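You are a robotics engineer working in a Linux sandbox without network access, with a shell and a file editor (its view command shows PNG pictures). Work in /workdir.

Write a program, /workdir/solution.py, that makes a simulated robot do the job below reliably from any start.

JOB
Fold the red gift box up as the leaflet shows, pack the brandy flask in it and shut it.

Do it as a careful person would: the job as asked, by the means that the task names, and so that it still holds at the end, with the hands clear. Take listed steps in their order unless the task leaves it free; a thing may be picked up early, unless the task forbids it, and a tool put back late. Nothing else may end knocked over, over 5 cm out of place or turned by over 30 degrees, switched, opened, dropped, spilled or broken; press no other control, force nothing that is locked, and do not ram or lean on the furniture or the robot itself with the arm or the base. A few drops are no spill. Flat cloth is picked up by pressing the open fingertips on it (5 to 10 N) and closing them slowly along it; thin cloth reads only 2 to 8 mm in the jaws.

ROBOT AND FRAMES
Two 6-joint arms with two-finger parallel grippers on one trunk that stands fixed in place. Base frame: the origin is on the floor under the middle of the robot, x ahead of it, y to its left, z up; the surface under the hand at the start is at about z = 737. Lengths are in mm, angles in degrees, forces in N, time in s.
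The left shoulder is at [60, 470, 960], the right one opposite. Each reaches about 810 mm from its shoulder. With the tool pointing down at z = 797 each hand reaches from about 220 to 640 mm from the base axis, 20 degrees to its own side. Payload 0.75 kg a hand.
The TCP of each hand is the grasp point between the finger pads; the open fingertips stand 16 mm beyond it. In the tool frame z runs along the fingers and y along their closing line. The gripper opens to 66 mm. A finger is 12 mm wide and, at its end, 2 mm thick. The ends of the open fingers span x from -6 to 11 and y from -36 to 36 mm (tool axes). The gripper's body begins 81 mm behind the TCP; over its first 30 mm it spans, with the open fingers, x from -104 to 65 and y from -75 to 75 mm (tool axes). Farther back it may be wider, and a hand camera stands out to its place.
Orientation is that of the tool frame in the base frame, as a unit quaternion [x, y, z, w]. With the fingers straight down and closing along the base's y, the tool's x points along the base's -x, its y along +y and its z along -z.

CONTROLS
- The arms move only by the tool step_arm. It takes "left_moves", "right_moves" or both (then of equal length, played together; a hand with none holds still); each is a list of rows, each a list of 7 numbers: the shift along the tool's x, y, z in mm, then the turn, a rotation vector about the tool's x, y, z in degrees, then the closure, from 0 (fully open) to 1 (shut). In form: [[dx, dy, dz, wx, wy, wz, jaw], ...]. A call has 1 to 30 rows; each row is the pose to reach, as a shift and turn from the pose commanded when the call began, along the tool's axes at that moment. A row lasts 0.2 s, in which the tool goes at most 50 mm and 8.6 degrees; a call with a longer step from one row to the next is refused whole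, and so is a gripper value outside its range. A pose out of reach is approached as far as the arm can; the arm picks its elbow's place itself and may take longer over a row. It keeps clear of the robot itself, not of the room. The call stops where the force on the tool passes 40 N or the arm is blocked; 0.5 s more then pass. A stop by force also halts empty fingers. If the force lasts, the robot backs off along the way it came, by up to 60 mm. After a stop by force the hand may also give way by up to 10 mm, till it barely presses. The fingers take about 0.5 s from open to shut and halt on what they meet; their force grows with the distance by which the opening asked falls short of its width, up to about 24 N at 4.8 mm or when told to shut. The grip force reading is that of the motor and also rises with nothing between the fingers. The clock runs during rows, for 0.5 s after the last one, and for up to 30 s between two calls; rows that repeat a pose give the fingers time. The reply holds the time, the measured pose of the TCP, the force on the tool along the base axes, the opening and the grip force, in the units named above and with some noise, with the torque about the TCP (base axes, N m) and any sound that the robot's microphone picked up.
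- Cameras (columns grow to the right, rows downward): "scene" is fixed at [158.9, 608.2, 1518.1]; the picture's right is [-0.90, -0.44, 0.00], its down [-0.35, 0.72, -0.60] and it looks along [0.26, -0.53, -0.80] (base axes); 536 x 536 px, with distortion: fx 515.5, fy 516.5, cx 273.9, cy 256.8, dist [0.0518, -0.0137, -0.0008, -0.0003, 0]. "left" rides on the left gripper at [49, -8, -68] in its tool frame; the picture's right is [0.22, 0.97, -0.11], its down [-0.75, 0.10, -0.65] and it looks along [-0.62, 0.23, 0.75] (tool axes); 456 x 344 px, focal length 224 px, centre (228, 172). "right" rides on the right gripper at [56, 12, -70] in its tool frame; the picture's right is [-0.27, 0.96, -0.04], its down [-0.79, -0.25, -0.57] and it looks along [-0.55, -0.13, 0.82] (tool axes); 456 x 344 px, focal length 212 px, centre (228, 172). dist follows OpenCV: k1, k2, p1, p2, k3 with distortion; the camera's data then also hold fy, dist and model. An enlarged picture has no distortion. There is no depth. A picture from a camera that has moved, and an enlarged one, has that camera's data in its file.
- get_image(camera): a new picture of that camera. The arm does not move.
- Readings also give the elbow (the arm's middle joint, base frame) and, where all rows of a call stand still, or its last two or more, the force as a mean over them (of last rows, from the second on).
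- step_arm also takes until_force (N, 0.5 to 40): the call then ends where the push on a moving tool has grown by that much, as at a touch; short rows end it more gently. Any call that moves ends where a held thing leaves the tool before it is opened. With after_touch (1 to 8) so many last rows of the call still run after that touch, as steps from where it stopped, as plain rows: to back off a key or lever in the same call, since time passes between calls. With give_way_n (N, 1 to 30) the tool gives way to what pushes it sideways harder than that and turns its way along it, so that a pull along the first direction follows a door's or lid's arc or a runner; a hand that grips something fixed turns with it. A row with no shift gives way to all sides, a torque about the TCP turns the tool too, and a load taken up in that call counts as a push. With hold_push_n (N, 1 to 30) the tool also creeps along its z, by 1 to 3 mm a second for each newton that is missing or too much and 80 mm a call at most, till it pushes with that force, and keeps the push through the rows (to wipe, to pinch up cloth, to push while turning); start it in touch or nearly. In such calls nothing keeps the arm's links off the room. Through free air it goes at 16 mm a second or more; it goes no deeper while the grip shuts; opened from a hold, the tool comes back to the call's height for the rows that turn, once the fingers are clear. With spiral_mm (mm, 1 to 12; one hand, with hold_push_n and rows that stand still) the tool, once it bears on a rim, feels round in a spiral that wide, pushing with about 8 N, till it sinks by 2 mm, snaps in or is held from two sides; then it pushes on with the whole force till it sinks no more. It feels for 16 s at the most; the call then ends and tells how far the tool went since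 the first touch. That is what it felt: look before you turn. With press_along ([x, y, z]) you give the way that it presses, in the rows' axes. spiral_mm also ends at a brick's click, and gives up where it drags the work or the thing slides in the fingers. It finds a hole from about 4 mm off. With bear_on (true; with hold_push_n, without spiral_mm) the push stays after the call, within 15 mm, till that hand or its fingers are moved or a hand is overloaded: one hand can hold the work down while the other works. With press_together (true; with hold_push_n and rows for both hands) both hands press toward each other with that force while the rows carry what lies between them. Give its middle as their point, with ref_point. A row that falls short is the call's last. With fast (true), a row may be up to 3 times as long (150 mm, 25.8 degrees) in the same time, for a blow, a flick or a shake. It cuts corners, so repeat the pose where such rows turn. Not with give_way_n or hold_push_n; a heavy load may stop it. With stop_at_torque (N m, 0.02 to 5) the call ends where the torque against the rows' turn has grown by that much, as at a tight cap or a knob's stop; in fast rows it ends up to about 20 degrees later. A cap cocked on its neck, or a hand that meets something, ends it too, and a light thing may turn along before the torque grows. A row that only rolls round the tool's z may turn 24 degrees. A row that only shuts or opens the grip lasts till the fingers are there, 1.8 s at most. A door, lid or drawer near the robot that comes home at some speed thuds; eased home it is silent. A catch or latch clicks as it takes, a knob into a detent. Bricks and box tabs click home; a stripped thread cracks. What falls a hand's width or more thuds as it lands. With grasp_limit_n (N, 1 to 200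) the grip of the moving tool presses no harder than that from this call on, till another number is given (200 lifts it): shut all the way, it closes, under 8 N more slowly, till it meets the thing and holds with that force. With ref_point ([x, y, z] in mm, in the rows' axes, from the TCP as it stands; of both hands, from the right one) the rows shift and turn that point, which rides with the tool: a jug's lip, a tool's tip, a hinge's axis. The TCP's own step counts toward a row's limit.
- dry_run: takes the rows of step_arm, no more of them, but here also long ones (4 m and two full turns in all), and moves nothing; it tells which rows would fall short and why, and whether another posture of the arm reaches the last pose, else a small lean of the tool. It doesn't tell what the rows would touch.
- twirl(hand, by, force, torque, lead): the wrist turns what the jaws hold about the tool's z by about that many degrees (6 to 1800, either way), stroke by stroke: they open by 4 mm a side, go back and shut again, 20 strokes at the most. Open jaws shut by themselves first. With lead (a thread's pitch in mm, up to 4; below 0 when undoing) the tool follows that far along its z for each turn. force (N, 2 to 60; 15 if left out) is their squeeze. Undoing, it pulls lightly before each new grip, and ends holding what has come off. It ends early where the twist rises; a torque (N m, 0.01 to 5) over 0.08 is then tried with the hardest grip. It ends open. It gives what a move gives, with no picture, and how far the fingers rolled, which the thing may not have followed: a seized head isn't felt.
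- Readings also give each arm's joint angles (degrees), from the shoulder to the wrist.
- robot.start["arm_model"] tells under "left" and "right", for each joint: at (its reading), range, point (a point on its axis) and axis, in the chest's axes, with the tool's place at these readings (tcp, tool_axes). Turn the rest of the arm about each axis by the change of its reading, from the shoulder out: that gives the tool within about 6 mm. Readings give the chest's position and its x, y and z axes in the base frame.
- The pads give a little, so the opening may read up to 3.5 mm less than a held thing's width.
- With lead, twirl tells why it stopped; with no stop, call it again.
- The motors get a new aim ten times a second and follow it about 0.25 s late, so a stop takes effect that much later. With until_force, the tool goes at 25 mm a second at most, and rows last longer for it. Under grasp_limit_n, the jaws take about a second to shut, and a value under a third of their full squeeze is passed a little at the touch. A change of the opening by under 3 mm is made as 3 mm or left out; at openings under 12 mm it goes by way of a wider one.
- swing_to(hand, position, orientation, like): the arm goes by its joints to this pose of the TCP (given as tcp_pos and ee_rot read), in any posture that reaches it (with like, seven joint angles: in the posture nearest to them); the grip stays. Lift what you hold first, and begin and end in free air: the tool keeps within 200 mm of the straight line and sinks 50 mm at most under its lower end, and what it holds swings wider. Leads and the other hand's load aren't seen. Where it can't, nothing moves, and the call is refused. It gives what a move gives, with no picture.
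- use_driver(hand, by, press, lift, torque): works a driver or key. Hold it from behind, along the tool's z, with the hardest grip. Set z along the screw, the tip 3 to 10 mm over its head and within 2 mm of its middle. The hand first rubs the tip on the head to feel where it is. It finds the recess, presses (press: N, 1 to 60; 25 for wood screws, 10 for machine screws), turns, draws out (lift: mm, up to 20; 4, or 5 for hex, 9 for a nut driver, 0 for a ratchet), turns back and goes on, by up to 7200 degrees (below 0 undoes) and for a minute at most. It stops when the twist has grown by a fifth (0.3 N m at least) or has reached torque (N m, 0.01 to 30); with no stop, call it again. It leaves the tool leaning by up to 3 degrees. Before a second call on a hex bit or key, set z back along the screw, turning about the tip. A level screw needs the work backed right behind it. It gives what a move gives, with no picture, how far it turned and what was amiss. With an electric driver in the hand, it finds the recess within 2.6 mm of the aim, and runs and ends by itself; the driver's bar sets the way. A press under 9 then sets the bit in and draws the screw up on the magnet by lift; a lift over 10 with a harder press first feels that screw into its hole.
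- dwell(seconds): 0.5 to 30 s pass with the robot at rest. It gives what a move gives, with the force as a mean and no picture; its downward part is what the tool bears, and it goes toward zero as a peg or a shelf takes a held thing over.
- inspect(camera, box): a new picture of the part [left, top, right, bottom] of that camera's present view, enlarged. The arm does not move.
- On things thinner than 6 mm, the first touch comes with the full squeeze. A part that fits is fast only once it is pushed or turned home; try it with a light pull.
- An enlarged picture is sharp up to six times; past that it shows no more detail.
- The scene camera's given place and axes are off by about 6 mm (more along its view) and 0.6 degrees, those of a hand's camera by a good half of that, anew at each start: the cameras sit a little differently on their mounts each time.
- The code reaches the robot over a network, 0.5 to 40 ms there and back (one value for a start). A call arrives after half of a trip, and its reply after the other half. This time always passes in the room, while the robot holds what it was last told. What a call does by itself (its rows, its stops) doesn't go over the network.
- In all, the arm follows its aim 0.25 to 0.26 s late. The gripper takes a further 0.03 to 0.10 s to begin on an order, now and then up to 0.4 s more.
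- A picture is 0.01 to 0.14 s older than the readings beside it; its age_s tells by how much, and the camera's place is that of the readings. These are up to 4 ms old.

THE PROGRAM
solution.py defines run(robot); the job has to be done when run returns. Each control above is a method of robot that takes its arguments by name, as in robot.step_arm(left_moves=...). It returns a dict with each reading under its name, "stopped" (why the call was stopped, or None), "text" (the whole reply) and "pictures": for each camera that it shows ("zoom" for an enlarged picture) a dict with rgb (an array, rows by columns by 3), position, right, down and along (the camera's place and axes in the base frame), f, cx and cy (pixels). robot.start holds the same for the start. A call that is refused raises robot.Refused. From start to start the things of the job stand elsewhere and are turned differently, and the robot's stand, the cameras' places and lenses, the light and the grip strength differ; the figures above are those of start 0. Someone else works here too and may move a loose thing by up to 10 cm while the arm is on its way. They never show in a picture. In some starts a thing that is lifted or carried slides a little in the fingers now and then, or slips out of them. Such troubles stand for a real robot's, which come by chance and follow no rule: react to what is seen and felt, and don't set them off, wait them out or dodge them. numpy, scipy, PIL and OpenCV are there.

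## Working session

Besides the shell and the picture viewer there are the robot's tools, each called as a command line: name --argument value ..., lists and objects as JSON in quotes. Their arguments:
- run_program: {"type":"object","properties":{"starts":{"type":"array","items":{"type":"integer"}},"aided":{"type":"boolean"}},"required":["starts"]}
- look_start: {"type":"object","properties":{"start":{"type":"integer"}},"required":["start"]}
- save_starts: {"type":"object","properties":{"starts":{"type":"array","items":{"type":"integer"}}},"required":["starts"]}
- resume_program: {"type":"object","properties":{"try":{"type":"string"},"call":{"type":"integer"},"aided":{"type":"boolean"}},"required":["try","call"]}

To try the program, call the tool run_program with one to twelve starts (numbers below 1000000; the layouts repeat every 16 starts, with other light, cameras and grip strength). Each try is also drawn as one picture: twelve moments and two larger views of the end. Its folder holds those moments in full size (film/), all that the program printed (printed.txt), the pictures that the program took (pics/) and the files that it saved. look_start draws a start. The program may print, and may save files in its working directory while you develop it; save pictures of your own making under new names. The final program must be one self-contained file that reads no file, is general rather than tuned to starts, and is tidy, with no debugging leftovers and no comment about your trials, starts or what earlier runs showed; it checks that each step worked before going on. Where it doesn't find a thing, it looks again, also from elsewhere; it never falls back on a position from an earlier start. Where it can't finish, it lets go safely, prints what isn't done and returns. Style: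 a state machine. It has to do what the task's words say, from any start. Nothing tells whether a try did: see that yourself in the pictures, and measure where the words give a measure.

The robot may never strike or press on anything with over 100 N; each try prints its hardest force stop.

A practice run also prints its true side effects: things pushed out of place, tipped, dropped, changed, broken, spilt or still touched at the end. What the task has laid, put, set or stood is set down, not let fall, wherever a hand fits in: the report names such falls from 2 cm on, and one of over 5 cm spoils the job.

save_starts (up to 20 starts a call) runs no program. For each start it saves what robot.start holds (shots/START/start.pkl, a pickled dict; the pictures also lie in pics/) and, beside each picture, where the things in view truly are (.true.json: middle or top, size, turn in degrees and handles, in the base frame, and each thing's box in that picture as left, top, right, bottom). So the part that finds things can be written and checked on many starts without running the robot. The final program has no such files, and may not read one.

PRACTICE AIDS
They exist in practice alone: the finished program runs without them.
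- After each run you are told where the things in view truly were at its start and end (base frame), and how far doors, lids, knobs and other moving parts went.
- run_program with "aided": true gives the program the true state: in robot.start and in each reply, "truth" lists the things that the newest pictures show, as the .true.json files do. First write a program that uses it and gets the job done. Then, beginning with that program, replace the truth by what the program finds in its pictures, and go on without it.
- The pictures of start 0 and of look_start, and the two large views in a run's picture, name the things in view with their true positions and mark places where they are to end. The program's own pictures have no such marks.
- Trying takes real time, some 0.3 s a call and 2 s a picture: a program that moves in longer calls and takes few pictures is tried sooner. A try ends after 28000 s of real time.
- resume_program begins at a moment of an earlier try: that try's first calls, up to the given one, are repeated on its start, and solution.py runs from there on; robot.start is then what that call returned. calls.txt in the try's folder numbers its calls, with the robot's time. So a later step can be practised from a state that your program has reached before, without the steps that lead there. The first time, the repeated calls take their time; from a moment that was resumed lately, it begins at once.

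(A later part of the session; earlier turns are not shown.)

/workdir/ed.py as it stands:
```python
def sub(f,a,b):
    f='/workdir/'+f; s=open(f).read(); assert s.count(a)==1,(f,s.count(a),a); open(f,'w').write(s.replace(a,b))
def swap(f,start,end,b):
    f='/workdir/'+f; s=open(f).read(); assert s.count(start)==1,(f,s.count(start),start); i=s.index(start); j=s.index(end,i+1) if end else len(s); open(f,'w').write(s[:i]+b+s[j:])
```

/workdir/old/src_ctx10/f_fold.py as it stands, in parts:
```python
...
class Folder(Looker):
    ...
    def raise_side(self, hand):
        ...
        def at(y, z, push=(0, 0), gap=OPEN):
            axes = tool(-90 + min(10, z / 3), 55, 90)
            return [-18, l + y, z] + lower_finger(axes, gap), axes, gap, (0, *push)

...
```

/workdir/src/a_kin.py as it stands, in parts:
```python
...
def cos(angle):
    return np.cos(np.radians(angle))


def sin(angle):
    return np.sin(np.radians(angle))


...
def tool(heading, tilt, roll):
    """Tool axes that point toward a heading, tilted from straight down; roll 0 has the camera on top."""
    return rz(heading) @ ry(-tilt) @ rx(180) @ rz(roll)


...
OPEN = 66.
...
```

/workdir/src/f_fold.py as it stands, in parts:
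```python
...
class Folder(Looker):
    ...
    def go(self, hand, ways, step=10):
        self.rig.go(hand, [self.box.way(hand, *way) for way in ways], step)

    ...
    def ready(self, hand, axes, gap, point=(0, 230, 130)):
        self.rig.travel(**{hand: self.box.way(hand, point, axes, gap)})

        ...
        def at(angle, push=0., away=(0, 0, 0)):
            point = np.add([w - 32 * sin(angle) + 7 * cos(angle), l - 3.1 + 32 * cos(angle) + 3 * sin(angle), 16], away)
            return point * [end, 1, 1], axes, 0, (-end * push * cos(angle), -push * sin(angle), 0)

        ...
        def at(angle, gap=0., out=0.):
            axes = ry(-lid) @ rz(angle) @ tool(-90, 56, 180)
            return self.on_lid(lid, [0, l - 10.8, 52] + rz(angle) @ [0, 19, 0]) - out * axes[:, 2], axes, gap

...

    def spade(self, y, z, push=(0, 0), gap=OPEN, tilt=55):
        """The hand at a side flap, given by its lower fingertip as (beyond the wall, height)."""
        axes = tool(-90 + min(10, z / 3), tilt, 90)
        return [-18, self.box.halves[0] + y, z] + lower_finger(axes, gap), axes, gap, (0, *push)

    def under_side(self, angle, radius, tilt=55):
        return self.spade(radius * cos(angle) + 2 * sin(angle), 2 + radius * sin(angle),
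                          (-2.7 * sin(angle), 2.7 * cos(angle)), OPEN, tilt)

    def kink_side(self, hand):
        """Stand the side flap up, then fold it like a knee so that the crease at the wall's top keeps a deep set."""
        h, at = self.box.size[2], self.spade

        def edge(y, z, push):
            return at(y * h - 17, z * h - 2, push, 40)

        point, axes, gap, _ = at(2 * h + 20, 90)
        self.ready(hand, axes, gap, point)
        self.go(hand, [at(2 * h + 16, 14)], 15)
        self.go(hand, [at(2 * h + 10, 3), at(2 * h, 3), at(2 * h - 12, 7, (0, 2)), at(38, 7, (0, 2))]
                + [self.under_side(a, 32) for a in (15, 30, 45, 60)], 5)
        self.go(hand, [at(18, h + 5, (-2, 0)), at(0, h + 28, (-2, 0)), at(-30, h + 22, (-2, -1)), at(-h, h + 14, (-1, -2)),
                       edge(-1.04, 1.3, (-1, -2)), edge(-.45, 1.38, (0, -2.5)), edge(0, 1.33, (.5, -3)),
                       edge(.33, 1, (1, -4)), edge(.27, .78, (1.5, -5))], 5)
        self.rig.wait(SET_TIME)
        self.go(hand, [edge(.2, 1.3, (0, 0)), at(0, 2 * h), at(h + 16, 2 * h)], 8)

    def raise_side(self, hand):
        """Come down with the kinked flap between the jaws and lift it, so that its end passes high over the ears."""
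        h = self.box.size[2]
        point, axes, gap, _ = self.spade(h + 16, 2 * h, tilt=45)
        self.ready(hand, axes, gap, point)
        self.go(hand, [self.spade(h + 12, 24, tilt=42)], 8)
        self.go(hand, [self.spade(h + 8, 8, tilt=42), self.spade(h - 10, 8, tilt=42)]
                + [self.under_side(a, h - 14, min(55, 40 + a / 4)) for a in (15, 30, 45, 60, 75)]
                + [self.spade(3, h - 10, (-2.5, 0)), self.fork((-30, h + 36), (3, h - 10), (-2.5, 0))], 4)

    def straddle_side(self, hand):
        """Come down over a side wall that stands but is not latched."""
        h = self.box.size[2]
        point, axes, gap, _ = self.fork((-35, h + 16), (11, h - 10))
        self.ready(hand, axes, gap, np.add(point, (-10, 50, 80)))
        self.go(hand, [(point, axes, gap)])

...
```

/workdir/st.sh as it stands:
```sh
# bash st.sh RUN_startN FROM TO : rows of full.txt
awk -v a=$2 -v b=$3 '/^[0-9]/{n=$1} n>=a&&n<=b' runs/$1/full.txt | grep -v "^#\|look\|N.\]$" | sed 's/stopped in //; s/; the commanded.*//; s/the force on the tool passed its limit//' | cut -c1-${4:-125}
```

```bash
cd /workdir && cat > e.py <<'EOF'
from ed import *
f='src/f_fold.py'
sub(f,'''    def under_side(self, angle, radius, tilt=55):
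        return self.spade(radius * cos(angle) + 2 * sin(angle), 2 + radius * sin(angle),
                          (-2.7 * sin(angle), 2.7 * cos(angle)), OPEN, tilt)
''','''    def under_side(self, angle, radius, gap=OPEN):
        return self.spade(radius * cos(angle) + 2 * sin(angle), 2 + radius * sin(angle), (-2.7 * sin(angle), 2.7 * cos(angle)), gap)
''')
sub(f,'''    def spade(self, y, z, push=(0, 0), gap=OPEN, tilt=55):''','''    def spade(self, y, z, push=(0, 0), gap=OPEN):''')
sub(f,'''tool(-90 + min(10, z / 3), tilt, 90)''','''tool(-90 + min(10, z / 3), 55, 90)''')
swap(f,'    def raise_side(self, hand):','    def straddle_side(self, hand):','''    def raise_side(self, hand):
        """Lift the kinked flap from outside, the upper fingertip on its inner wall and the lower one under its outer wall."""
        h = self.box.size[2]
        gap, start = .85 * h, max(self.box.angles[hand + ' outer'] - 15, 5)
        low = 2 + (h - 14) * sin(start)
        point, axes, _, _ = self.spade(2 * h, 2 * h, gap=gap)
        self.ready(hand, axes, gap, point)
        self.go(hand, [self.spade(2 * h, low + 12, gap=gap)], 12)
        self.go(hand, [self.spade(1.4 * h, low + 6, gap=gap), self.spade(h + 8, low + 2, (-2, -1), gap),
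                       self.spade(h - 6, low + 2, (-2.5, -1), gap)], 4)
        self.go(hand, [self.under_side(a, h - 14, gap) for a in np.linspace(start + 20, 75, 4)]
                + [self.spade(3, h - 10, (-2.5, 0), gap)], 4)

''')
sub(f,"at(0, 2 * h), at(h + 16, 2 * h)], 8)","at(0, 2 * h), at(2 * h, 2 * h)], 8)")
EOF
cat ed.py; python e.py; grep -n "def straddle_side" src/f_fold.py
for s in 2 9 12 13 4; do echo "== $s"; grep -h "latch_side\|press_home\|click" runs/076_start$s/full.txt | grep "=\|click" | grep -v TROUBLE | cut -c1-120 | sed 's/ \[.*t0//' | head -16; done
```

```text
def sub(f,a,b):
    f='/workdir/'+f; s=open(f).read(); assert s.count(a)==1,(f,s.count(a),a); open(f,'w').write(s.replace(a,b))
def swap(f,start,end,b):
    f='/workdir/'+f; s=open(f).read(); assert s.count(start)==1,(f,s.count(start),start); i=s.index(start); j=s.index(end,i+1) if end else len(s); open(f,'w').write(s[:i]+b+s[j:])
381:    def straddle_side(self, hand):
== 2
276 latch_side+7 ri=116 l -55,35,34 g2 F6 r -14,71,29 g18 F11
277 latch_side+8 back=74 rt=50 l -56,34,34 g2 F6 r -16,73,28 g15 F6
278 latch_side+12 ri=124 rt=54 l -58,33,34 g2 F6 r -19,78,25 g9 F7
279 latch_side+13 back=79 rt=58 l -59,33,34 g2 F6 r -19,78,24 g8 F12
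281 latch_side+12 ri=119 l -59,32,34 g2 F7 r -16,79,24 g8 F13
282 latch_side+13 rt=63 l -61,32,34 g2 F8 r -17,80,23 g8 F9
284 latch_side+12 ri=112 rt=68 l -61,31,34 g2 F7 r -14,80,23 g8 F13
285 latch_side+13 back=82 rfe=90 l -62,31,34 g2 F7 r -15,81,22 g8 F9
288 latch_side+13 ri=108 rt=72 l -64,30,34 g2 F8 r -15,81,22 g8 F5
291 latch_side+13 ri=105 rt=75 l -64,31,34 g2 F8 r -14,82,23 g8 F5
294 latch_side+13 ri=103 rt=78 l -64,31,34 g2 F8 r -13,82,23 g9 F5
  TEXT 297 ['heard: click']
297 latch_side+13 back=87 l -64,31,33 g2 F8 r -13,82,23 g9 F7
299 latch_side+16 ri=99 l -61,32,33 g2 F5 r -11,84,23 g30 F8
310 press_home+6 lid=11 l -52,23,34 g2 F6 r -7,82,63 g40 F24
345 latch_side+7 lfe=97 l -2,83,34 g49 F28 r -50,36,29 g2 F14
== 9
295 latch_side+7 back=76 ri=119 l -54,34,22 g2 F15 r -8,84,20 g11 F13
296 latch_side+8 ri=122 l -54,34,22 g2 F14 r -8,85,20 g8 F9
297 latch_side+12 back=80 ri=119 rt=61 l -53,34,22 g2 F14 r -10,85,19 g8 F9
298 latch_side+13 ri=114 rt=66 l -53,33,22 g2 F13 r -12,87,18 g8 F5
300 latch_side+12 ri=111 rt=69 l -53,33,21 g2 F14 r -11,87,19 g8 F5
301 latch_side+13 ri=106 rt=74 l -53,33,21 g2 F12 r -11,87,18 g8 F3
  TEXT 303 ['heard: click']
303 latch_side+12 back=87 ri=100 rt=81 l -53,32,22 g2 F12 r -11,88,18 g8 F9
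306 latch_side+16 ri=96 rt=83 l -53,32,22 g2 F11 r -10,88,18 g30 F7
352 latch_side+7 li=87 lt=80 l -10,80,18 g16 F9 r -55,34,25 g2 F11
353 latch_side+8 li=109 lt=71 l -10,84,19 g8 F7 r -55,34,25 g2 F11
  TEXT 354 ['heard: click']
354 latch_side+12 li=95 lt=85 l -10,84,19 g8 F3 r -54,34,25 g2 F12
355 latch_side+13 li=92 lt=89 l -12,85,18 g8 F6 r -55,34,25 g2 F12
== 12
325 latch_side+7 ri=123 l -51,36,26 g2 F12 r -6,81,22 g8 F10
326 latch_side+8 back=77 [1 4 0] t1 l -52,36,26 g2 F11 r -8,82,22 g8 F7
328 latch_side+13 back=80 ri=117 rt=62 l -52,35,26 g2 F11 r -10,83,22 g8 F9
330 latch_side+12 ri=110 rt=70 l -52,35,26 g2 F10 r -11,83,23 g8 F4
331 latch_side+13 ri=107 rt=73 l -52,35,26 g2 F12 r -10,83,22 g8 F2
333 latch_side+12 ri=101 rt=79 l -52,35,25 g2 F9 r -10,84,22 g8 F8
  TEXT 334 ['heard: click']
334 latch_side+13 back=88 ri=98 rt=82 l -52,35,25 g2 F12 r -10,84,21 g8 F4
== 13
271 latch_side+7 rfe=97 l -50,33,22 g2 F9 r -3,88,16 g2 F8
272 latch_side+8 rfe=89 l -50,34,21 g2 F10 r -1,93,18 g2 F8
274 latch_side+13 front=93 l -49,34,21 g2 F8 r -3,93,15 g2 F5
334 latch_side+7 back=77 ri=121 l -49,39,24 g2 F11 r -3,85,20 g8 F11
337 latch_side+13 back=80 ri=117 rt=63 l -51,37,24 g2 F9 r -9,88,18 g8 F2
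339 latch_side+12 ri=111 rt=69 l -51,36,24 g2 F9 r -8,88,19 g8 F5
340 latch_side+13 ri=108 rt=72 l -51,36,24 g2 F9 r -8,89,19 g8 F5
342 latch_side+12 ri=101 rt=79 l -51,36,24 g2 F8 r -6,89,19 g8 F5
  TEXT 343 ['heard: click']
343 latch_side+13 back=88 l -51,36,24 g2 F10 r -7,89,19 g8 F5
345 latch_side+16 ri=97 rt=82 l -51,36,24 g2 F7 r -6,90,19 g30 F4
355 press_home+6 ri=87 rt=92 l -50,37,24 g2 F6 r -9,86,59 g39 F23
390 latch_side+7 li=72 lt=91 l -6,81,19 g20 F8 r -49,38,26 g2 F12
391 latch_side+8 li=108 lt=72 l -6,87,19 g8 F6 r -49,38,26 g2 F13
  TEXT 392 ['heard: click']
392 latch_side+12 li=97 lt=84 l -7,88,17 g8 F4 r -49,37,26 g2 F11
== 4
282 latch_side+7 back=78 ri=122 l -54,44,20 g2 F15 r -8,92,14 g9 F9
283 latch_side+8 rt=58 [3 2 1] t1 l -54,43,20 g2 F13 r -10,93,15 g8 F6
284 latch_side+12 back=81 ri=115 rt=65 l -55,43,20 g2 F13 r -15,94,13 g8 F4
285 latch_side+13 rfe=90 ri=111 rt=69 l -54,43,20 g2 F14 r -14,94,12 g8 F5
288 latch_side+13 ri=107 rt=73 l -54,43,19 g2 F13 r -14,94,12 g8 F5
  TEXT 290 ['heard: click']
290 latch_side+12 back=87 ri=99 rt=81 l -54,43,19 g2 F12 r -14,94,12 g8 F1
293 latch_side+16 ri=96 l -54,42,19 g2 F11 r -14,94,12 g30 F1
304 press_home+6 ri=84 rt=95 l -55,42,19 g2 F11 r -9,90,54 g39 F23
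339 latch_side+7 li=108 lt=72 l -8,92,15 g9 F8 r -54,44,21 g2 F12
  TEXT 341 ['heard: click']
341 latch_side+12 li=96 lt=85 l -11,93,13 g8 F2 r -55,43,21 g2 F11
344 latch_side+16 li=90 lt=89 l -11,97,14 g30 F7 r -55,43,20 g2 F10
```

```bash
cd /workdir && for s in 2 9 12 13 4 7; do echo "== $s $(grep -m1 '^box' runs/076_start$s/log.txt | cut -c22-48)"; grep -h -B3 "press_home+6" runs/076_start$s/full.txt | grep "press_home+6\|look" | cut -c1-120; done; for s in 9 12; do bash st.sh 076_start$s $([ $s = 9 ] && echo "305 320" || echo "335 356") 120; done; cat src/e_look.py
```

```text
== 2 19 [178. 110.  55.] flask (
310 press_home+6 lid=11 [1 0 0] t0 l -52,23,34 g2 F6 r -7,82,63 g40 F24
407 press_home+6 [-3 -1 -0] t0 l -4,82,65 g40 F25 r -55,31,29 g2 F12
== 9 -44 [178. 110.  51.] flask 
317 press_home+6 [-0 -2 0] t0 l -56,33,22 g2 F10 r -5,82,60 g40 F27
366 press_home+6 [-0 -0 -0] t0 l -6,82,60 g40 F23 r -56,33,25 g2 F10
== 12 24 [180. 105.  53.] flask (
== 13 -15 [184. 100.  52.] flask 
355 press_home+6 ri=87 rt=92 [1 1 1] t0 l -50,37,24 g2 F6 r -9,86,59 g39 F23
406 press_home+6 li=84 lt=95 [-0 0 -0] t0 l -9,85,58 g39 F22 r -51,36,26 g2 F9
== 4 -8 [195. 111.  48.] flask (
304 press_home+6 ri=84 rt=95 [1 0 1] t0 l -55,42,19 g2 F11 r -9,90,54 g39 F23
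355 press_home+6 [ 1 1 -0] t0 l -5,90,58 g40 F28 r -55,41,20 g2 F10
== 7 -40 [185.  94.  48.] flask 
337 press_home+6 ri=86 rt=95 [ 1 -2 -0] t0 l -46,35,6 g2 F15 r -6,87,54 g39 F26
392 press_home+6 li=84 lt=95 [ 1 0 -2] t0 l -8,88,54 g39 F24 r -47,34,21 g2 F11
305 latch_side+13 [ 2 -3 0] t0 l -54,32,22 g2 F13 r -11,88,18 g8 F4
306 latch_side+16 ri=96 rt=83 [ 3 -3 0] t0 l -53,32,22 g2 F11 r -10,88,18 g30 F7
307 withdraw+4 [ 3 -3 0] t0 l -53,32,22 g2 F12 r -36,120,98 g30 F7
312 ready+1 [-0 -3 0] t0 l -57,33,22 g2 F12 r -22,158,142 g40 F9
313 press_home+4 [-0 -3 0] t0 l -57,33,22 g2 F12 r -8,83,68 g40 F13
314 press_home+5 [-0 -2 0] t0 l -57,33,22 g2 F13 r -8,83,68 g40 F8
315 press_home+5 [-0 -2 0] t0 l -57,33,22 g2 F11 r -8,83,68 g40 F13
316 press_home+5 [-0 -2 0] t0 l -57,33,22 g2 F11 r -8,83,67 g40 F11
317 press_home+6 [-0 -2 0] t0 l -56,33,22 g2 F10 r -5,82,60 g40 F27
318 withdraw+4 [-0 -2 0] t0 l -57,33,22 g2 F11 r -15,151,145 g40 F10
320 withdraw+4 [-0 -2 0] t0 l -56,34,22 g2 F7 r -15,151,145 g40 F11
335 latch_side+13 [-1 2 -1] t0 l -52,35,25 g2 F12 r -10,84,21 g8 F7
336 latch_side+16 [-1 2 -1] t0 l -52,35,25 g2 F11 r -8,86,22 g30 F6
337 withdraw+4 [-1 2 -1] t0 l -52,35,25 g2 F11 r -33,116,102 g30 F11
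# ---------------------------------------------------------------- looking

WHOLE_TABLE = np.array([425, 25, TABLE_Z]) + BLOCK_GRID * [275, 425, 0]
RESTING = {'left': np.array([25., -15, 105, 0, 90, 0]), 'right': np.array([15., -15, 105, 0, 90, 0])}
# heading, tilt, roll and distance of the camera's line of sight
TABLE_STATIONS = ((0, 15, 0, 400), (-90, 15, 0, 400))
BLANK_STATIONS = ((-90, 5, -40, 330), (-100, 30, 0, 240), (-80, 50, 0, 340), (-110, 50, 50, 320), (-60, 35, 60, 300),
                  (-90, 5, 90, 220), (-90, 30, 90, 380), (-90, 55, 100, 350), (-100, 50, 180, 320), (-70, 25, 160, 260))
BOX_STATIONS = (((-78, 42, 0, 380), (-60, 42, 0, 400), (-60, 55, 30, 480), (-78, 25, 0, 400)),
                ((-60, 42, 0, 420), (-78, 42, 0, 420), (-60, 55, 30, 480), (-78, 25, 0, 400)),
                ((-95, 50, 0, 400), (-60, 55, 30, 480), (-78, 25, 0, 400)))


class Looker:
    """Keeps what is believed about the things on the table up to date."""

    def __init__(self, robot):
        self.rig = Rig(robot)
        self.eyes = {camera: Eye(camera, robot.start, self.rig.arms.get(camera)) for camera in (*HANDS, 'scene')}
        self.first_views = [self.view(camera, robot.start['pictures'][camera]) for camera in self.eyes]
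        self.box = self.flask = self.leaflet = self.table = None
        self.loose = [crease for crease in CREASES if crease.endswith(('outer', 'inner'))]

    def view(self, camera, picture):
        """A picture just taken, without the parts that the arms hide."""
        view = self.eyes[camera].view(picture, self.rig.joints(camera) if camera in HANDS else None)
        for hand in HANDS:
            view.hide(self.rig.bulk(hand)[-10 if hand == camera else 0:])
        return view

    def picture(self, camera, points=None):
        """A new view; given some points, it is enlarged on them."""
        box = None if points is None else self.eyes[camera].frame(self.rig.joints(camera) if camera in HANDS else None, points)
        if box is None:
            return self.view(camera, self.rig.call('get_image', camera=camera)['pictures'][camera])
        return self.view(camera, self.rig.call('inspect', camera=camera, box=box)['pictures']['zoom'])

    def viewpoint(self, hand, target, heading, tilt, roll, distance):
        """A pose from which the hand's camera sees the target past the fingers, kept over the near part of the table."""
        side = SIDE[hand]
        spot = target * [1, side, 1] - distance * tool(heading, tilt, 0)[:, 2]
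        spot = np.clip(spot, [260, -20, TABLE_Z + 200], [380, 420, TABLE_Z + 400]) * [1, side, 1]
        eye = self.eyes[hand]
        axes = tool(side * heading, tilt, side * roll)
        axes = Rotation.align_vectors([target - spot], [axes @ eye.sight])[0].as_matrix() @ axes
        return Way(spot + axes @ (TCP_TO_TIP - eye.mount[0]), axes, OPEN)

    def rest(self, *hands):
        self.rig.travel(**{hand: Way(*self.rig.arms[hand].pose(RESTING[hand]), OPEN) for hand in hands})

    def tour(self, hand):
        """Pictures of the blank and the table from many postures of one arm."""
        middle = self.box.origin + rz(self.box.yaw) @ [40, 0, 0]
        own_side = np.array([380., 230. * SIDE[hand], TABLE_Z])
        views = []
        for target, stations in ((own_side, TABLE_STATIONS), (middle, BLANK_STATIONS)):
            for station in stations:
                way = self.viewpoint(hand, target, *station)
                if self.rig.arms[hand].ease(way) > 0:
                    self.rig.travel(**{hand: way})
                    self.rig.wait(.5)
                    views.append(self.picture(hand))
                    if len(views) % 4 == 1:
                        views.append(self.picture('scene', middle + BLOCK_GRID * [230, 230, 0]))
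        self.rest(hand)
        return views

    def survey(self):
        """Find everything on the table, and the robot's own errors with it."""
        for hand in HANDS:
            self.rig.swing(hand, RESTING[hand])
        views = [self.picture('scene', WHOLE_TABLE)]
        self.box = find_blank(views + self.first_views) or find_blank(self.look_round())
        if self.box is None:
            raise Trouble('the flat box was not found')
        views += self.tour('left') + self.tour('right')
        self.box, misses = calibrate(views, self.eyes, self.box)
        for camera, eye in self.eyes.items():
            if sum(view.eye is eye and np.sum(np.abs(miss) < 1) > 40 for view, miss in misses.items()) < (5 if eye.arm else 1):
                raise Trouble(f'the pictures of the {camera} camera do not agree')
        z = self.box.origin[2]
        self.flask, self.leaflet, self.table = find_flask(views, z), find_leaflet(views, z), find_table(views, self.box)

    def look_round(self):
        """Pictures of the whole table from both hands."""
        views = []
        for hand in HANDS:
            for x, y in ((300, 250), (550, 250), (550, 0), (300, 0)):
                self.face(hand, np.array([x, y * SIDE[hand], TABLE_Z]), (-60, 30, 0, 400), (-90, 30, 0, 400))
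                views.append(self.picture(hand))
            self.rest(hand)
        return views

    def face(self, hand, target, *stations):
        """Turn the hand's camera on the target from the first station that is within easy reach."""
        ways = [self.viewpoint(hand, target, *station) for station in stations]
        self.rig.travel(**{hand: max(ways, key=lambda way: min(self.rig.arms[hand].ease(way), 5))})
        self.rig.wait(.5)

    def measure(self, views, expected):
        """The box as the views show it, or None if it does not fit them."""
        for unsure, strictness in ((expected, 6), (self.loose, 2)):
            box = measure_box(views, self.box.folded(expected), self.loose, unsure)
            seen, missed = agreement(views, box)
            if seen > 40 + strictness * missed:
                return box
        return None

    def glance(self, expected=(), cameras=(*HANDS, 'scene')):
        """Measure the box with the arms where they are; the creases named should now stand at about those angles."""
        points = self.box.folded(expected).rim().points
        box = self.measure([self.picture(camera, points) for camera in cameras], dict(expected))
        self.box = box or self.box.folded(expected)
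        return box is not None

    def look(self, hand, expected=()):
        """Turn a free hand's camera on the box and measure it; if it does not fit, search for it from other sides."""
        for stations in BOX_STATIONS:
            self.face(hand, self.box.origin + self.box.side_axes(hand) @ [20, 20, self.box.angles['back'] / 2], *stations)
            if self.glance(expected, (hand, 'scene')):
                return
            self.box = search_box([self.picture(hand), self.picture('scene', WHOLE_TABLE)], self.box)
            expected = {crease: self.box.angles[crease] for crease in (*self.loose, *dict(expected))}
        raise Trouble('the box was not recognised')

    def glance_at_flask(self, hand):
        """Measure the flask's place finely from where the hand is; it is None if it is not about there."""
        self.rig.wait(.5)
        self.flask = find_flask([self.picture(hand)], self.box.origin[2], self.flask)

    def look_at_flask(self, hand):
        """Find the flask again from above, however it may have been turned."""
        self.face(hand, self.flask.origin, (-90, 5, 0, 300), (-60, 15, 0, 300), (-90, 30, 0, 340))
        views, z = [self.picture(hand)], self.box.origin[2]
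        rough = find_flask(views, z)
        self.flask = rough and find_flask(views, z, rough)
```

```bash
cd /workdir && grep "look" runs/076_start12/full.txt | grep -v TROUBLE | cut -c1-150; cat t19.py; python t19.py 076_start12:16:0
```

```text
   look0 err [224   2] [0. 0. 1.]
   look1 NO FIT
   look2 err [234   2] [ 1. -0.  1.]
   look3 err [201   5] [ 0. -1.  1.]
   look4 err [207   2] [1. 0. 1.]
   look5 err [198   3] [ 2. -2.  1.]
   look6 err [204   6] [ 1. -1.  0.]
   look7 err [215   8] [ 1. -1.  0.]
   look8 err [141  14] [ 1. -1.  0.]
   look9 err [135  26] [ 2. -0.  0.]
   look10 err [138  20] [ 1. -0.  0.]
   look11 err [132  40] [ 1. -1.  0.]
   look12 err [196  21] [ 1. -1.  0.]
   look13 err [149  35] [ 1. -1.  1.]
   look14 err [164  27] [ 1. -1.  1.] lfe:74/88
   look15 err [163  40] [ 1. -1.  1.] lfe:74/88
   look16 NO FIT
   look17 NO FIT
   look18 NO FIT
   look19 NO FIT
   look20 err [175  66] [ 1. -1.  0.]
   look21 NO FIT
   look22 NO FIT
   look23 NO FIT
   look24 err [164  58] [ 1. -1.  0.]
   look25 NO FIT
   look26 NO FIT
   look27 err [152  55] [ 2. -2.  0.] rw:-14/1
   look28 NO FIT
   look29 NO FIT
   look30 NO FIT
   look31 NO FIT
   look32 NO FIT
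   look33 NO FIT
"""python t19.py RUN_startN:LOOK:CAM ...: picture | matches of the true box | matches of the fit"""
from lib import *
ims=[]
def show(v,b):
    o=draw(v); m=match_box(v,b,4); r=b.rim(); n,l,*_=visible_rim(v,b,r)
    for k,u in zip(n,v.project(r.points[n]+l)): cv2.circle(o,tuple(int(x) for x in u.round()),1,(0,255,0) if k in m.numbers else (255,0,0),-1)
    return o
for a in sys.argv[1:]:
    d,i,c=a.split(':'); state,V,hands,prior,(ex,loose),t,fresh=list(looks(d))[int(i)]; hide(V,hands); v=V[int(c)]
    b=measure_box(V,prior,loose,ex); print(agreement(V,t),agreement(V,b),{ab(k):(round(b.angles[k]),round(t.angles[k])) for k in loose})
    ims+=[show(v,t)[:440],show(v,b)[:440]]
mont(ims,4,440)
[102  42] [102  41] {'front': (89, 89), 'back': (89, 88), 'lid': (5, 7), 'tuck': (2, 1), 'lfe': (74, 88), 'lbe': (88, 86), 'lw': (-2, 0), 'lo': (-1, 0), 'li': (16, 15), 'rfe': (90, 89), 'rbe': (90, 89), 'rw': (0, 1), 'ro': (90, 90), 'ri': (90, 97)}
```

```bash
cd /workdir && cat src/d_vision.py
```

```text
# ---------------------------------------------------------------- seeing

CELL = 5.
TABLE_X, TABLE_Y = np.meshgrid(np.arange(0, 900, CELL), np.arange(-650, 650, CELL), indexing='ij')
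TABLE_Z = 740.
RED = .16            # how much redder than the table the card is at the least
LEAFLET_WIDTH = 420.
FLASK_HEIGHT = 25.
Place = namedtuple('Place', 'origin yaw')


def redness(rgb):
    return (rgb[..., 0] - rgb[..., 1]) / (rgb[..., 0] + rgb[..., 1] + 20)


def sample(picture, pixels):
    """The picture's values at a grid of pixels; zero beyond its ends."""
    return cv2.remap(picture, np.clip(pixels, -9, 9999).astype(np.float32), None, cv2.INTER_LINEAR)


def table_points(z):
    return np.dstack([TABLE_X, TABLE_Y, np.full(TABLE_X.shape, z)])


def picture_pose(picture):
    return np.array(picture['position']), np.column_stack([picture[key] for key in ('right', 'down', 'along')])


class Eye:
    """A camera on an arm or in the room, with the error of its stated place."""

    def __init__(self, name, start, arm):
        self.arm = arm
        self.error = np.zeros(6)
        picture = start['pictures'][name]
        first = self.view(picture, read_joints(name, start) if arm else None)
        self.mount, self.focal, self.centre, self.size = first.mount, first.focal, first.centre, first.rgb.shape[1::-1]
        self.sight = self.mount[1] @ [0, -sin(22), cos(22)]

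    def pose(self, joints, mount):
        position, axes = mount[0] + self.error[:3], turn(self.error[3:]) @ mount[1]
        if self.arm is None:
            return position, axes
        tip, hand_axes = self.arm.pose(joints)
        return tip + hand_axes @ (position - TCP_TO_TIP), hand_axes @ axes

    def view(self, picture, joints):
        position, axes = picture_pose(picture)
        if self.arm:
            tcp, hand_axes = forward(self.arm.hand, joints)
            position, axes = (position - tcp) @ hand_axes, hand_axes.T @ axes
        return View(picture, self, joints, (position, axes))

    def frame(self, joints, points):
        """The part of the whole picture that shows the points, or None if they are out of sight."""
        position, axes = self.pose(joints, self.mount)
        local = (points - position) @ axes
        pixels = self.centre + self.focal * local[:, :2] / np.maximum(local[:, 2:], 1)
        low, high = np.clip([pixels.min(0) - 12, pixels.max(0) + 12], 0, self.size)
        return np.r_[low, high].astype(int).tolist() if (high - low).min() > 30 else None


class View:
    """A picture with the best knowledge of where it was taken from."""

    def __init__(self, picture, eye, joints, mount):
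        self.eye, self.joints, self.mount = eye, joints, mount
        self.rgb = cv2.GaussianBlur(picture['rgb'].astype(np.float32), (0, 0), .7)
        self.focal, self.centre = picture['f'], np.array([picture['cx'], picture['cy']]) - .5
        self.dark = .4 * np.percentile(self.rgb[::4, ::4, 0], 90)
        red, green = redness(self.rgb), self.rgb[..., 1]
        pale = green >= .7 * np.percentile(green, 95)
        self.excess = red - np.median(red[pale]) - RED
        frame = np.uint8((green < .6 * np.median(green[pale])) & (self.excess < -RED / 2))
        self.excess[cv2.dilate(cv2.erode(frame, np.ones((15, 15))), np.ones((21, 21))) > 0] = 0
        self.locate()

    def hide(self, clouds):
        """Leave out the parts of the picture that the hulls of these clouds of points cover."""
        for cloud in clouds:
            ahead = cloud[(cloud - self.position) @ self.axes[:, 2] > 10]
            if len(ahead) > 2:
                cv2.fillConvexPoly(self.excess, cv2.convexHull(np.int32(self.project(ahead))), 0)

    def locate(self):
        self.position, self.axes = self.eye.pose(self.joints, self.mount)

    def project(self, points):
        local = (points - self.position) @ self.axes
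        return self.centre + self.focal * local[..., :2] / np.maximum(local[..., 2:], .01)

    def colours(self, pixels):
        return sample(self.rgb, pixels)

    def evidence(self, pixels):
        """1 where the picture is red, -1 where it is not, 0 where the robot is in the way."""
        return np.clip(sample(self.excess, pixels) / .1, -1, 1)


Match = namedtuple('Match', 'numbers lifts pixels normals weights sought')


def visible_rim(view, box, rim):
    """The rim points at which the red must end in this view: at the box's outline, or at the pale cut edge of the card.

    Also gives the way from the card's middle to that end, the direction beyond it and the room there.
    """
    rays = (view.position - rim.points) / norm(view.position - rim.points)[:, None]
    facing, edge_on = np.sum(rays * rim.normals, 1), np.sum(rays * rim.outward, 1)
    face = np.where(facing > -.12, 1, -1)[:, None]
    beyond = face * (rim.outward * facing[:, None] - rim.normals * edge_on[:, None]) / np.hypot(facing, edge_on)[:, None]
    lifts = np.where(rim.cut[:, None], face * rim.normals, beyond) * CARD / 2
    outline, bare = (np.isinf(box.hits(view.position, rim.points + step * beyond, rim.panels)) for step in (5, -5))
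    room = np.where(outline, 5, rim.cut * edge_on * CARD / 2)
    points = rim.points + lifts * np.where(outline, 1, -1)[:, None]
    shown = (room > .6) & ((points - view.position) @ view.axes[:, 2] > 40) & ((np.abs(facing) > .12) | rim.cut & ~bare)
    shown &= (view.evidence(view.project(points[:, None] + 4 * beyond[:, None] * [[-1], [1]])) != 0).all(1)
    shown &= box.hits(view.position, points, rim.panels) > norm(points - view.position) - 2
    return np.flatnonzero(shown), lifts[shown], beyond[shown], room[shown]


def match_box(view, box, reach):
    """For each visible point of the box's rim, the edge in the picture within `reach` mm of it."""
    rim = box.rim()
    numbers, lifts, beyond, room = visible_rim(view, box, rim)
    if len(numbers) < 2:
        return None
    points = rim.points[numbers] + lifts
    pixels, scales = view.project(points), (points - view.position) @ view.axes[:, 2] / view.focal
    along = view.project(points + np.cross(rim.normals, rim.outward)[numbers]) - pixels
    normals = along[:, ::-1] * [1, -1] / norm(along)[:, None]
    normals *= np.sign(np.sum((view.project(points + beyond) - pixels) * normals, 1))[:, None]
    strides = normals * np.maximum(reach / scales / 20, .25)[:, None]
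    line = pixels[:, None] + strides[:, None] * np.arange(-24, 25)[:, None]
    inside, outside = ((normals * length[:, None])[:, None] for length in (1 + 2 / scales, room * (.4 + 1 / scales)))
    tint = view.colours(line) @ [1, -1.1, 0]
    drops = tint[:, :-4] - tint[:, 4:]
    inner, outer = sample(view.excess, line - inside), sample(view.excess, line + outside)
    fitting = (inner > 0) & (outer != 0) & (outer + RED < (inner + RED) * np.where(room < 5, .8, .6)[:, None])
    scores = drops[:, 2:-2] * fitting[:, 4:-4] / (1 + (np.arange(-20, 21) / 25) ** 2)
    best, rows = scores.argmax(1), np.arange(len(line))
    before, peak, after = (drops[rows, best + i] for i in (0, 2, 4))
    steps = best - 20 + np.clip((after - before) / np.maximum(2 * peak - before - after, 1e-6), -2, 2)
    found = scores.max(1) > 4
    parts = (numbers, lifts, pixels + strides * steps[:, None], normals * scales[:, None], 1 / (1 + scales ** 2 / 2))
    return Match(*(part[found] for part in parts), len(numbers))


def fit(views, build, values, spreads, reaches):
    """Adjust the values until the thing built from them lies on the edges in the pictures.

    Returns the values, how uncertain each still is, and the misses in each view that shows the thing.
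    """
    moved = np.zeros(len(values))
    for reach in reaches:
        thing = build(values + moved * spreads)
        matches = {view: found for view in views if (found := match_box(view, thing, reach))}

        def misses(change):
            points = build(values + (moved + change) * spreads).rim().points
            return [np.sum((view.project(points[m.numbers] + m.lifts) - m.pixels) * m.normals, 1)
                    for view, m in matches.items()]

        miss = np.concatenate([[], *misses(0)])
        slopes = np.column_stack([np.concatenate([[], *misses(change)]) - miss for change in np.eye(len(values)) / 100]) * 100
        change = np.zeros(len(values))
        for _ in range(8):
            weights = np.concatenate([[], *(m.weights for m in matches.values())])
            weights /= (4 + reach ** 2 / 8) * (1 + ((miss + slopes @ change) / (reach / 4)) ** 2) ** 2
            firmness = (slopes.T * weights) @ slopes + np.eye(len(values))
            change = -np.linalg.solve(firmness, slopes.T @ (weights * miss) + moved)
        moved += change
    return values + moved * spreads, spreads * np.sqrt(np.diag(np.linalg.inv(firmness))), dict(zip(matches, misses(0)))


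def calibrate(views, eyes, blank):
    """Fit the errors of both arms and of all cameras, and the flat blank's place and size, to the pictures."""
    errors = [eye.error for eye in eyes.values()]
    spreads = [np.repeat([3, .4] if eye.arm else [8, .7], 3) for eye in eyes.values()]
    for hand in HANDS:
        errors += [eyes[hand].arm.offsets, eyes[hand].arm.shift]
        spreads += [[2, 1, 1, 4, 2, 4], [3, 3, 3]]

    def build(values):
        for error, part in zip(errors, np.split(values[7:], np.cumsum([len(error) for error in errors]))):
            error[:] = part
        for view in views:
            view.locate()
        return Box(values[:3], values[3], values[4:7])

    values, _, misses = fit(views, build, np.concatenate([blank.origin, [blank.yaw], blank.size, *errors]),
                            np.concatenate([[20, 20, 8, 5, 8, 7, 4], *spreads]), (60, 50, 40, 30, 20, 14, 10, 6, 4, 4))
    return build(values), misses


def agreement(views, box):
    """In how many places the rim is seen where it should be, and how many of its points are not."""
    matches = [match for view in views if (match := match_box(view, box, 4))]
    return np.array([sum(len(np.unique(match.pixels // 12, axis=0)) for match in matches),
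                     sum(match.sought - len(match.numbers) for match in matches)])


def refine_box(views, box, spreads, reaches):
    """Fit the box's place, and the creases that have a spread, to the pictures."""
    def build(values):
        return box.moved(*values[:3]).folded(zip(spreads, values[3:]))

    values = np.r_[box.origin[:2], box.yaw, [box.angles[crease] for crease in spreads]]
    return build(fit(views, build, values, np.r_[8, 8, 4, list(spreads.values())], reaches)[0])


def frame_score(view, box):
    """The share of the pale frame printed on the lid that shows where it should be."""
    l, w, h = box.halves
    axes, origin = (part[1 + CREASES.index('lid')] for part in box.places())
    square = np.array([(side, along)[::order] for side in (-1, 1) for order in (-1, 1) for along in np.linspace(-.9, .9, 14)])
    shifts = np.reshape(np.mgrid[-2:3, -2:3].T, (-1, 1, 2)) + [2 * w + h - 1.9, 0]
    within, line, without = (sample(view.excess, view.project(
        origin - CARD / 2 * axes[:, 2] + (shifts + square * [w - 8.9 + grown, l - 19.6 + grown]) @ axes[:, :2].T)) for grown in (-3.5, 0, 3.5))
    return np.clip((np.minimum(within, without) - line) / .25, 0, 1).mean(1).max()


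def measure_box(views, box, free, unsure):
    """The box that fits the pictures best: free creases may have crept, unsure ones may stand at any angle."""
    spreads = {crease: 15 if crease in unsure else 6 for crease in (*free, *unsure)}
    box = refine_box(views, box, spreads, (20, 12, 7))
    for crease in unsure:
        start = box.angles[crease]
        angle = max(start + np.arange(-6 * ((start + 45) // 6), (94 if crease == 'lid' else 120) - start, 6), key=lambda angle:
                    agreement(views, box.folded({crease: angle})) @ [1, -1] - abs(angle - start) / 12)
        box = box.folded({crease: angle})
    if box.angles['back'] > 85 and 'lid' in spreads:
        scores = {angle: max(frame_score(view, box.folded({'lid': angle})) for view in views) for angle in range(30, 97)}
        if max(scores.values()) > .4:
            box = box.folded({'lid': max(scores, key=scores.get)})
            spreads['lid'] = .1
    return refine_box(views, box, spreads, (8, 5, 4))


def search_box(views, box):
    """The place near the last known one where all of the box falls on red in every picture."""
    rim = box.rim()
    points = (rim.points - 6 * rim.outward)[::3] - box.origin
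    origins = box.origin + np.mgrid[-140:141:7, -140:141:7, 0:1].reshape(3, -1).T
    yaws = np.arange(-60, 61, 5)
    scores = np.array([sum(view.evidence(view.project(origins[:, None] + points @ rz(yaw).T)).mean(1) for view in views)
                       for yaw in yaws])
    turned, shifted = np.unravel_index(scores.argmax(), scores.shape)
    return box.moved(*origins[shifted, :2], box.yaw + yaws[turned])


def best_overlay(seen, cell, radius, pattern, yaws):
    """The score, the cell and the yaw at which a pattern, a function of x and y, fits the layers of a map best."""
    ticks = np.arange(-radius, radius + cell, cell)
    x, y = np.meshgrid(ticks, ticks, indexing='ij')
    found = []
    for yaw in yaws:
        kernels = pattern(x * cos(yaw) + y * sin(yaw), y * cos(yaw) - x * sin(yaw))
        score = sum(cv2.filter2D(np.float32(layer), -1, np.float32(kernel), borderType=cv2.BORDER_CONSTANT)
                    for layer, kernel in zip(seen, kernels))
        found.append((score.max(), np.unravel_index(score.argmax(), score.shape), yaw))
    return max(found)


def contrast(inside, around):
    """Weights that take the mean inside a region less the mean of what is round it."""
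    around = around & ~inside
    return inside / inside.sum() - around / around.sum()


def find_blank(views, z=TABLE_Z, size=USUAL_SIZE):
    """Search the whole table for the flat blank."""
    def pattern(x, y):
        shape = on_blank(size, x, y)
        return [contrast(shape, cv2.dilate(np.uint8(shape), np.ones((9, 9))) > 0)]

    points = table_points(z)
    seen = np.clip(sum(view.evidence(view.project(points + UP * CARD)) for view in views), -1, 1)
    score, cell, yaw = best_overlay([seen], CELL, 300, pattern, range(-180, 180, 4))
    return Box(points[cell], yaw, size) if score > .7 else None


def flask_pattern(x, y):
    """A purple dot on a pale label on an amber body."""
    dot = np.hypot(x + 18.5, y)
    label = (np.abs(x + 18.5) < 31) & (np.abs(y) < 21.5)
    outside = np.maximum(np.abs(y) - np.clip(49 - x, 9, 27), np.abs(x) - 63)
    return contrast(dot < 8, dot < 12), contrast((outside < 0) & ~label, outside < 8)


def find_flask(views, z, near=None):
    """Search the whole table, or the surroundings of an earlier find, for the flask lying at height z."""
    cell = 2.5 if near is None else .5
    if near is None:
        x, y = np.mgrid[150:800:cell, -560:560:cell]
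        yaws = range(-180, 180, 10)
    else:
        x, y = np.mgrid[-90:90:cell, -90:90:cell] + near.origin[:2, None, None]
        yaws = near.yaw + np.arange(-12, 13)
    points = np.dstack([x, y, np.full(x.shape, z)])
    layers, count = 0, .002
    for view in views:
        red, green, blue = np.moveaxis(view.colours(view.project(points + UP * FLASK_HEIGHT)), -1, 0)
        rays = view.position - points
        lit = (np.maximum(red, blue) > .8 * view.dark) * (300 * rays[..., 2] / norm(rays) ** 2) ** 4
        purple = (np.minimum(blue, red) - green - np.maximum(red - 1.4 * blue, 0)) / (blue + green + 20)
        amber = (np.minimum(green + .3 * (red - green), 2 * green - blue) - blue) / (green + blue + 20)
        layers, count = layers + lit * np.clip([purple / .12, amber / .25 - .5], 0, 1), count + lit
    score, spot, yaw = best_overlay(layers / count, cell, 75, flask_pattern, yaws)
    return Place(points[spot], yaw) if score > .6 else None


def find_leaflet(views, z):
    """The middle and the yaw of the dark line where the leaflet stands on the table."""
    points = table_points(z)
    line, count = 0, 2
    for view in views:
        before, on, behind = (view.colours(view.project(points + [step, 0, 0]))[..., 1] for step in (-14, 0, 12))
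        pale = np.all([view.evidence(view.project(points + [step, 0, 0])) < -.5 for step in (-14, 0, 12)], 0)
        line, count = line + pale * np.clip(np.minimum(before, behind) / (on + 1) - 1, 0, .2), count + pale

    def pattern(x, y):
        weights = np.maximum(1 - np.abs(x) / CELL, 0) * (np.abs(y) < LEAFLET_WIDTH / 2)
        return [weights / weights.sum()]

    _, cell, yaw = best_overlay([line / count * (TABLE_X > 400)], CELL, 215, pattern, range(-40, 41))
    return Place(points[cell], yaw)


def find_table(views, blank):
    """For each cell, how far it is from the edge of the table; the table has the colour that is round the blank."""
    points = table_points(blank.origin[2])
    covered = on_blank(blank.size, *np.moveaxis(blank.local('left', points), -1, 0)[:2])
    away = distance_transform_edt(~covered) * CELL
    votes = 0
    for view in views:
        rgb = view.colours(view.project(points))
        lit, hue = rgb[..., 0] > view.dark, np.diff(np.log(rgb + 10))
        beside = lit & (away > 10) & (away < 50)
        if beside.sum() > 300:
            alike = (norm(hue - np.median(hue[beside], 0)) < .11) & (rgb[..., 1] > .7 * np.median(rgb[beside, 1]))
            votes += lit * np.where(alike, 1, -1)
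    votes, fits = np.where(covered, .5, np.clip(votes / 3, -1, 1) - .2), []
    for yaw in range(-30, 31):
        x, y, _ = np.moveaxis((points - blank.origin) @ rz(yaw), -1, 0)
        rooms = []
        for outward, band in ((-x, np.abs(y) < 400), (y, np.abs(x - 100) < 130), (-y, np.abs(x - 100) < 130)):
            sums = np.cumsum(np.histogram(outward[band], np.arange(0, 900, CELL), weights=votes[band])[0])
            rooms.append((sums.argmax() + 1) * CELL - outward)
        room = np.min(rooms, 0)
        fits.append((votes[room > 0].sum(), yaw, room))
    return max(fits)[2]
```

View /workdir/dbg/m.png

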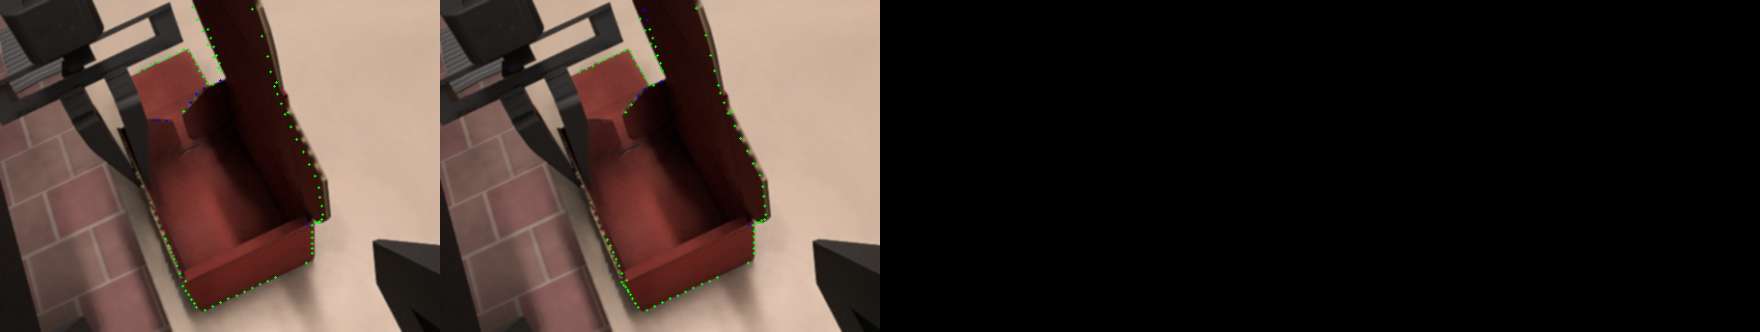

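```bash
cd /workdir && python t19.py 076_start12:16:1 076_start12:24:1 076_start12:25:0 076_start12:25:1 | cut -c1-30
```

```text
[102  42] [102  41] {'front': 
[163  70] [164  58] {'front': 
[119  74] [116  77] {'front': 
[119  74] [116  77] {'front': 
```

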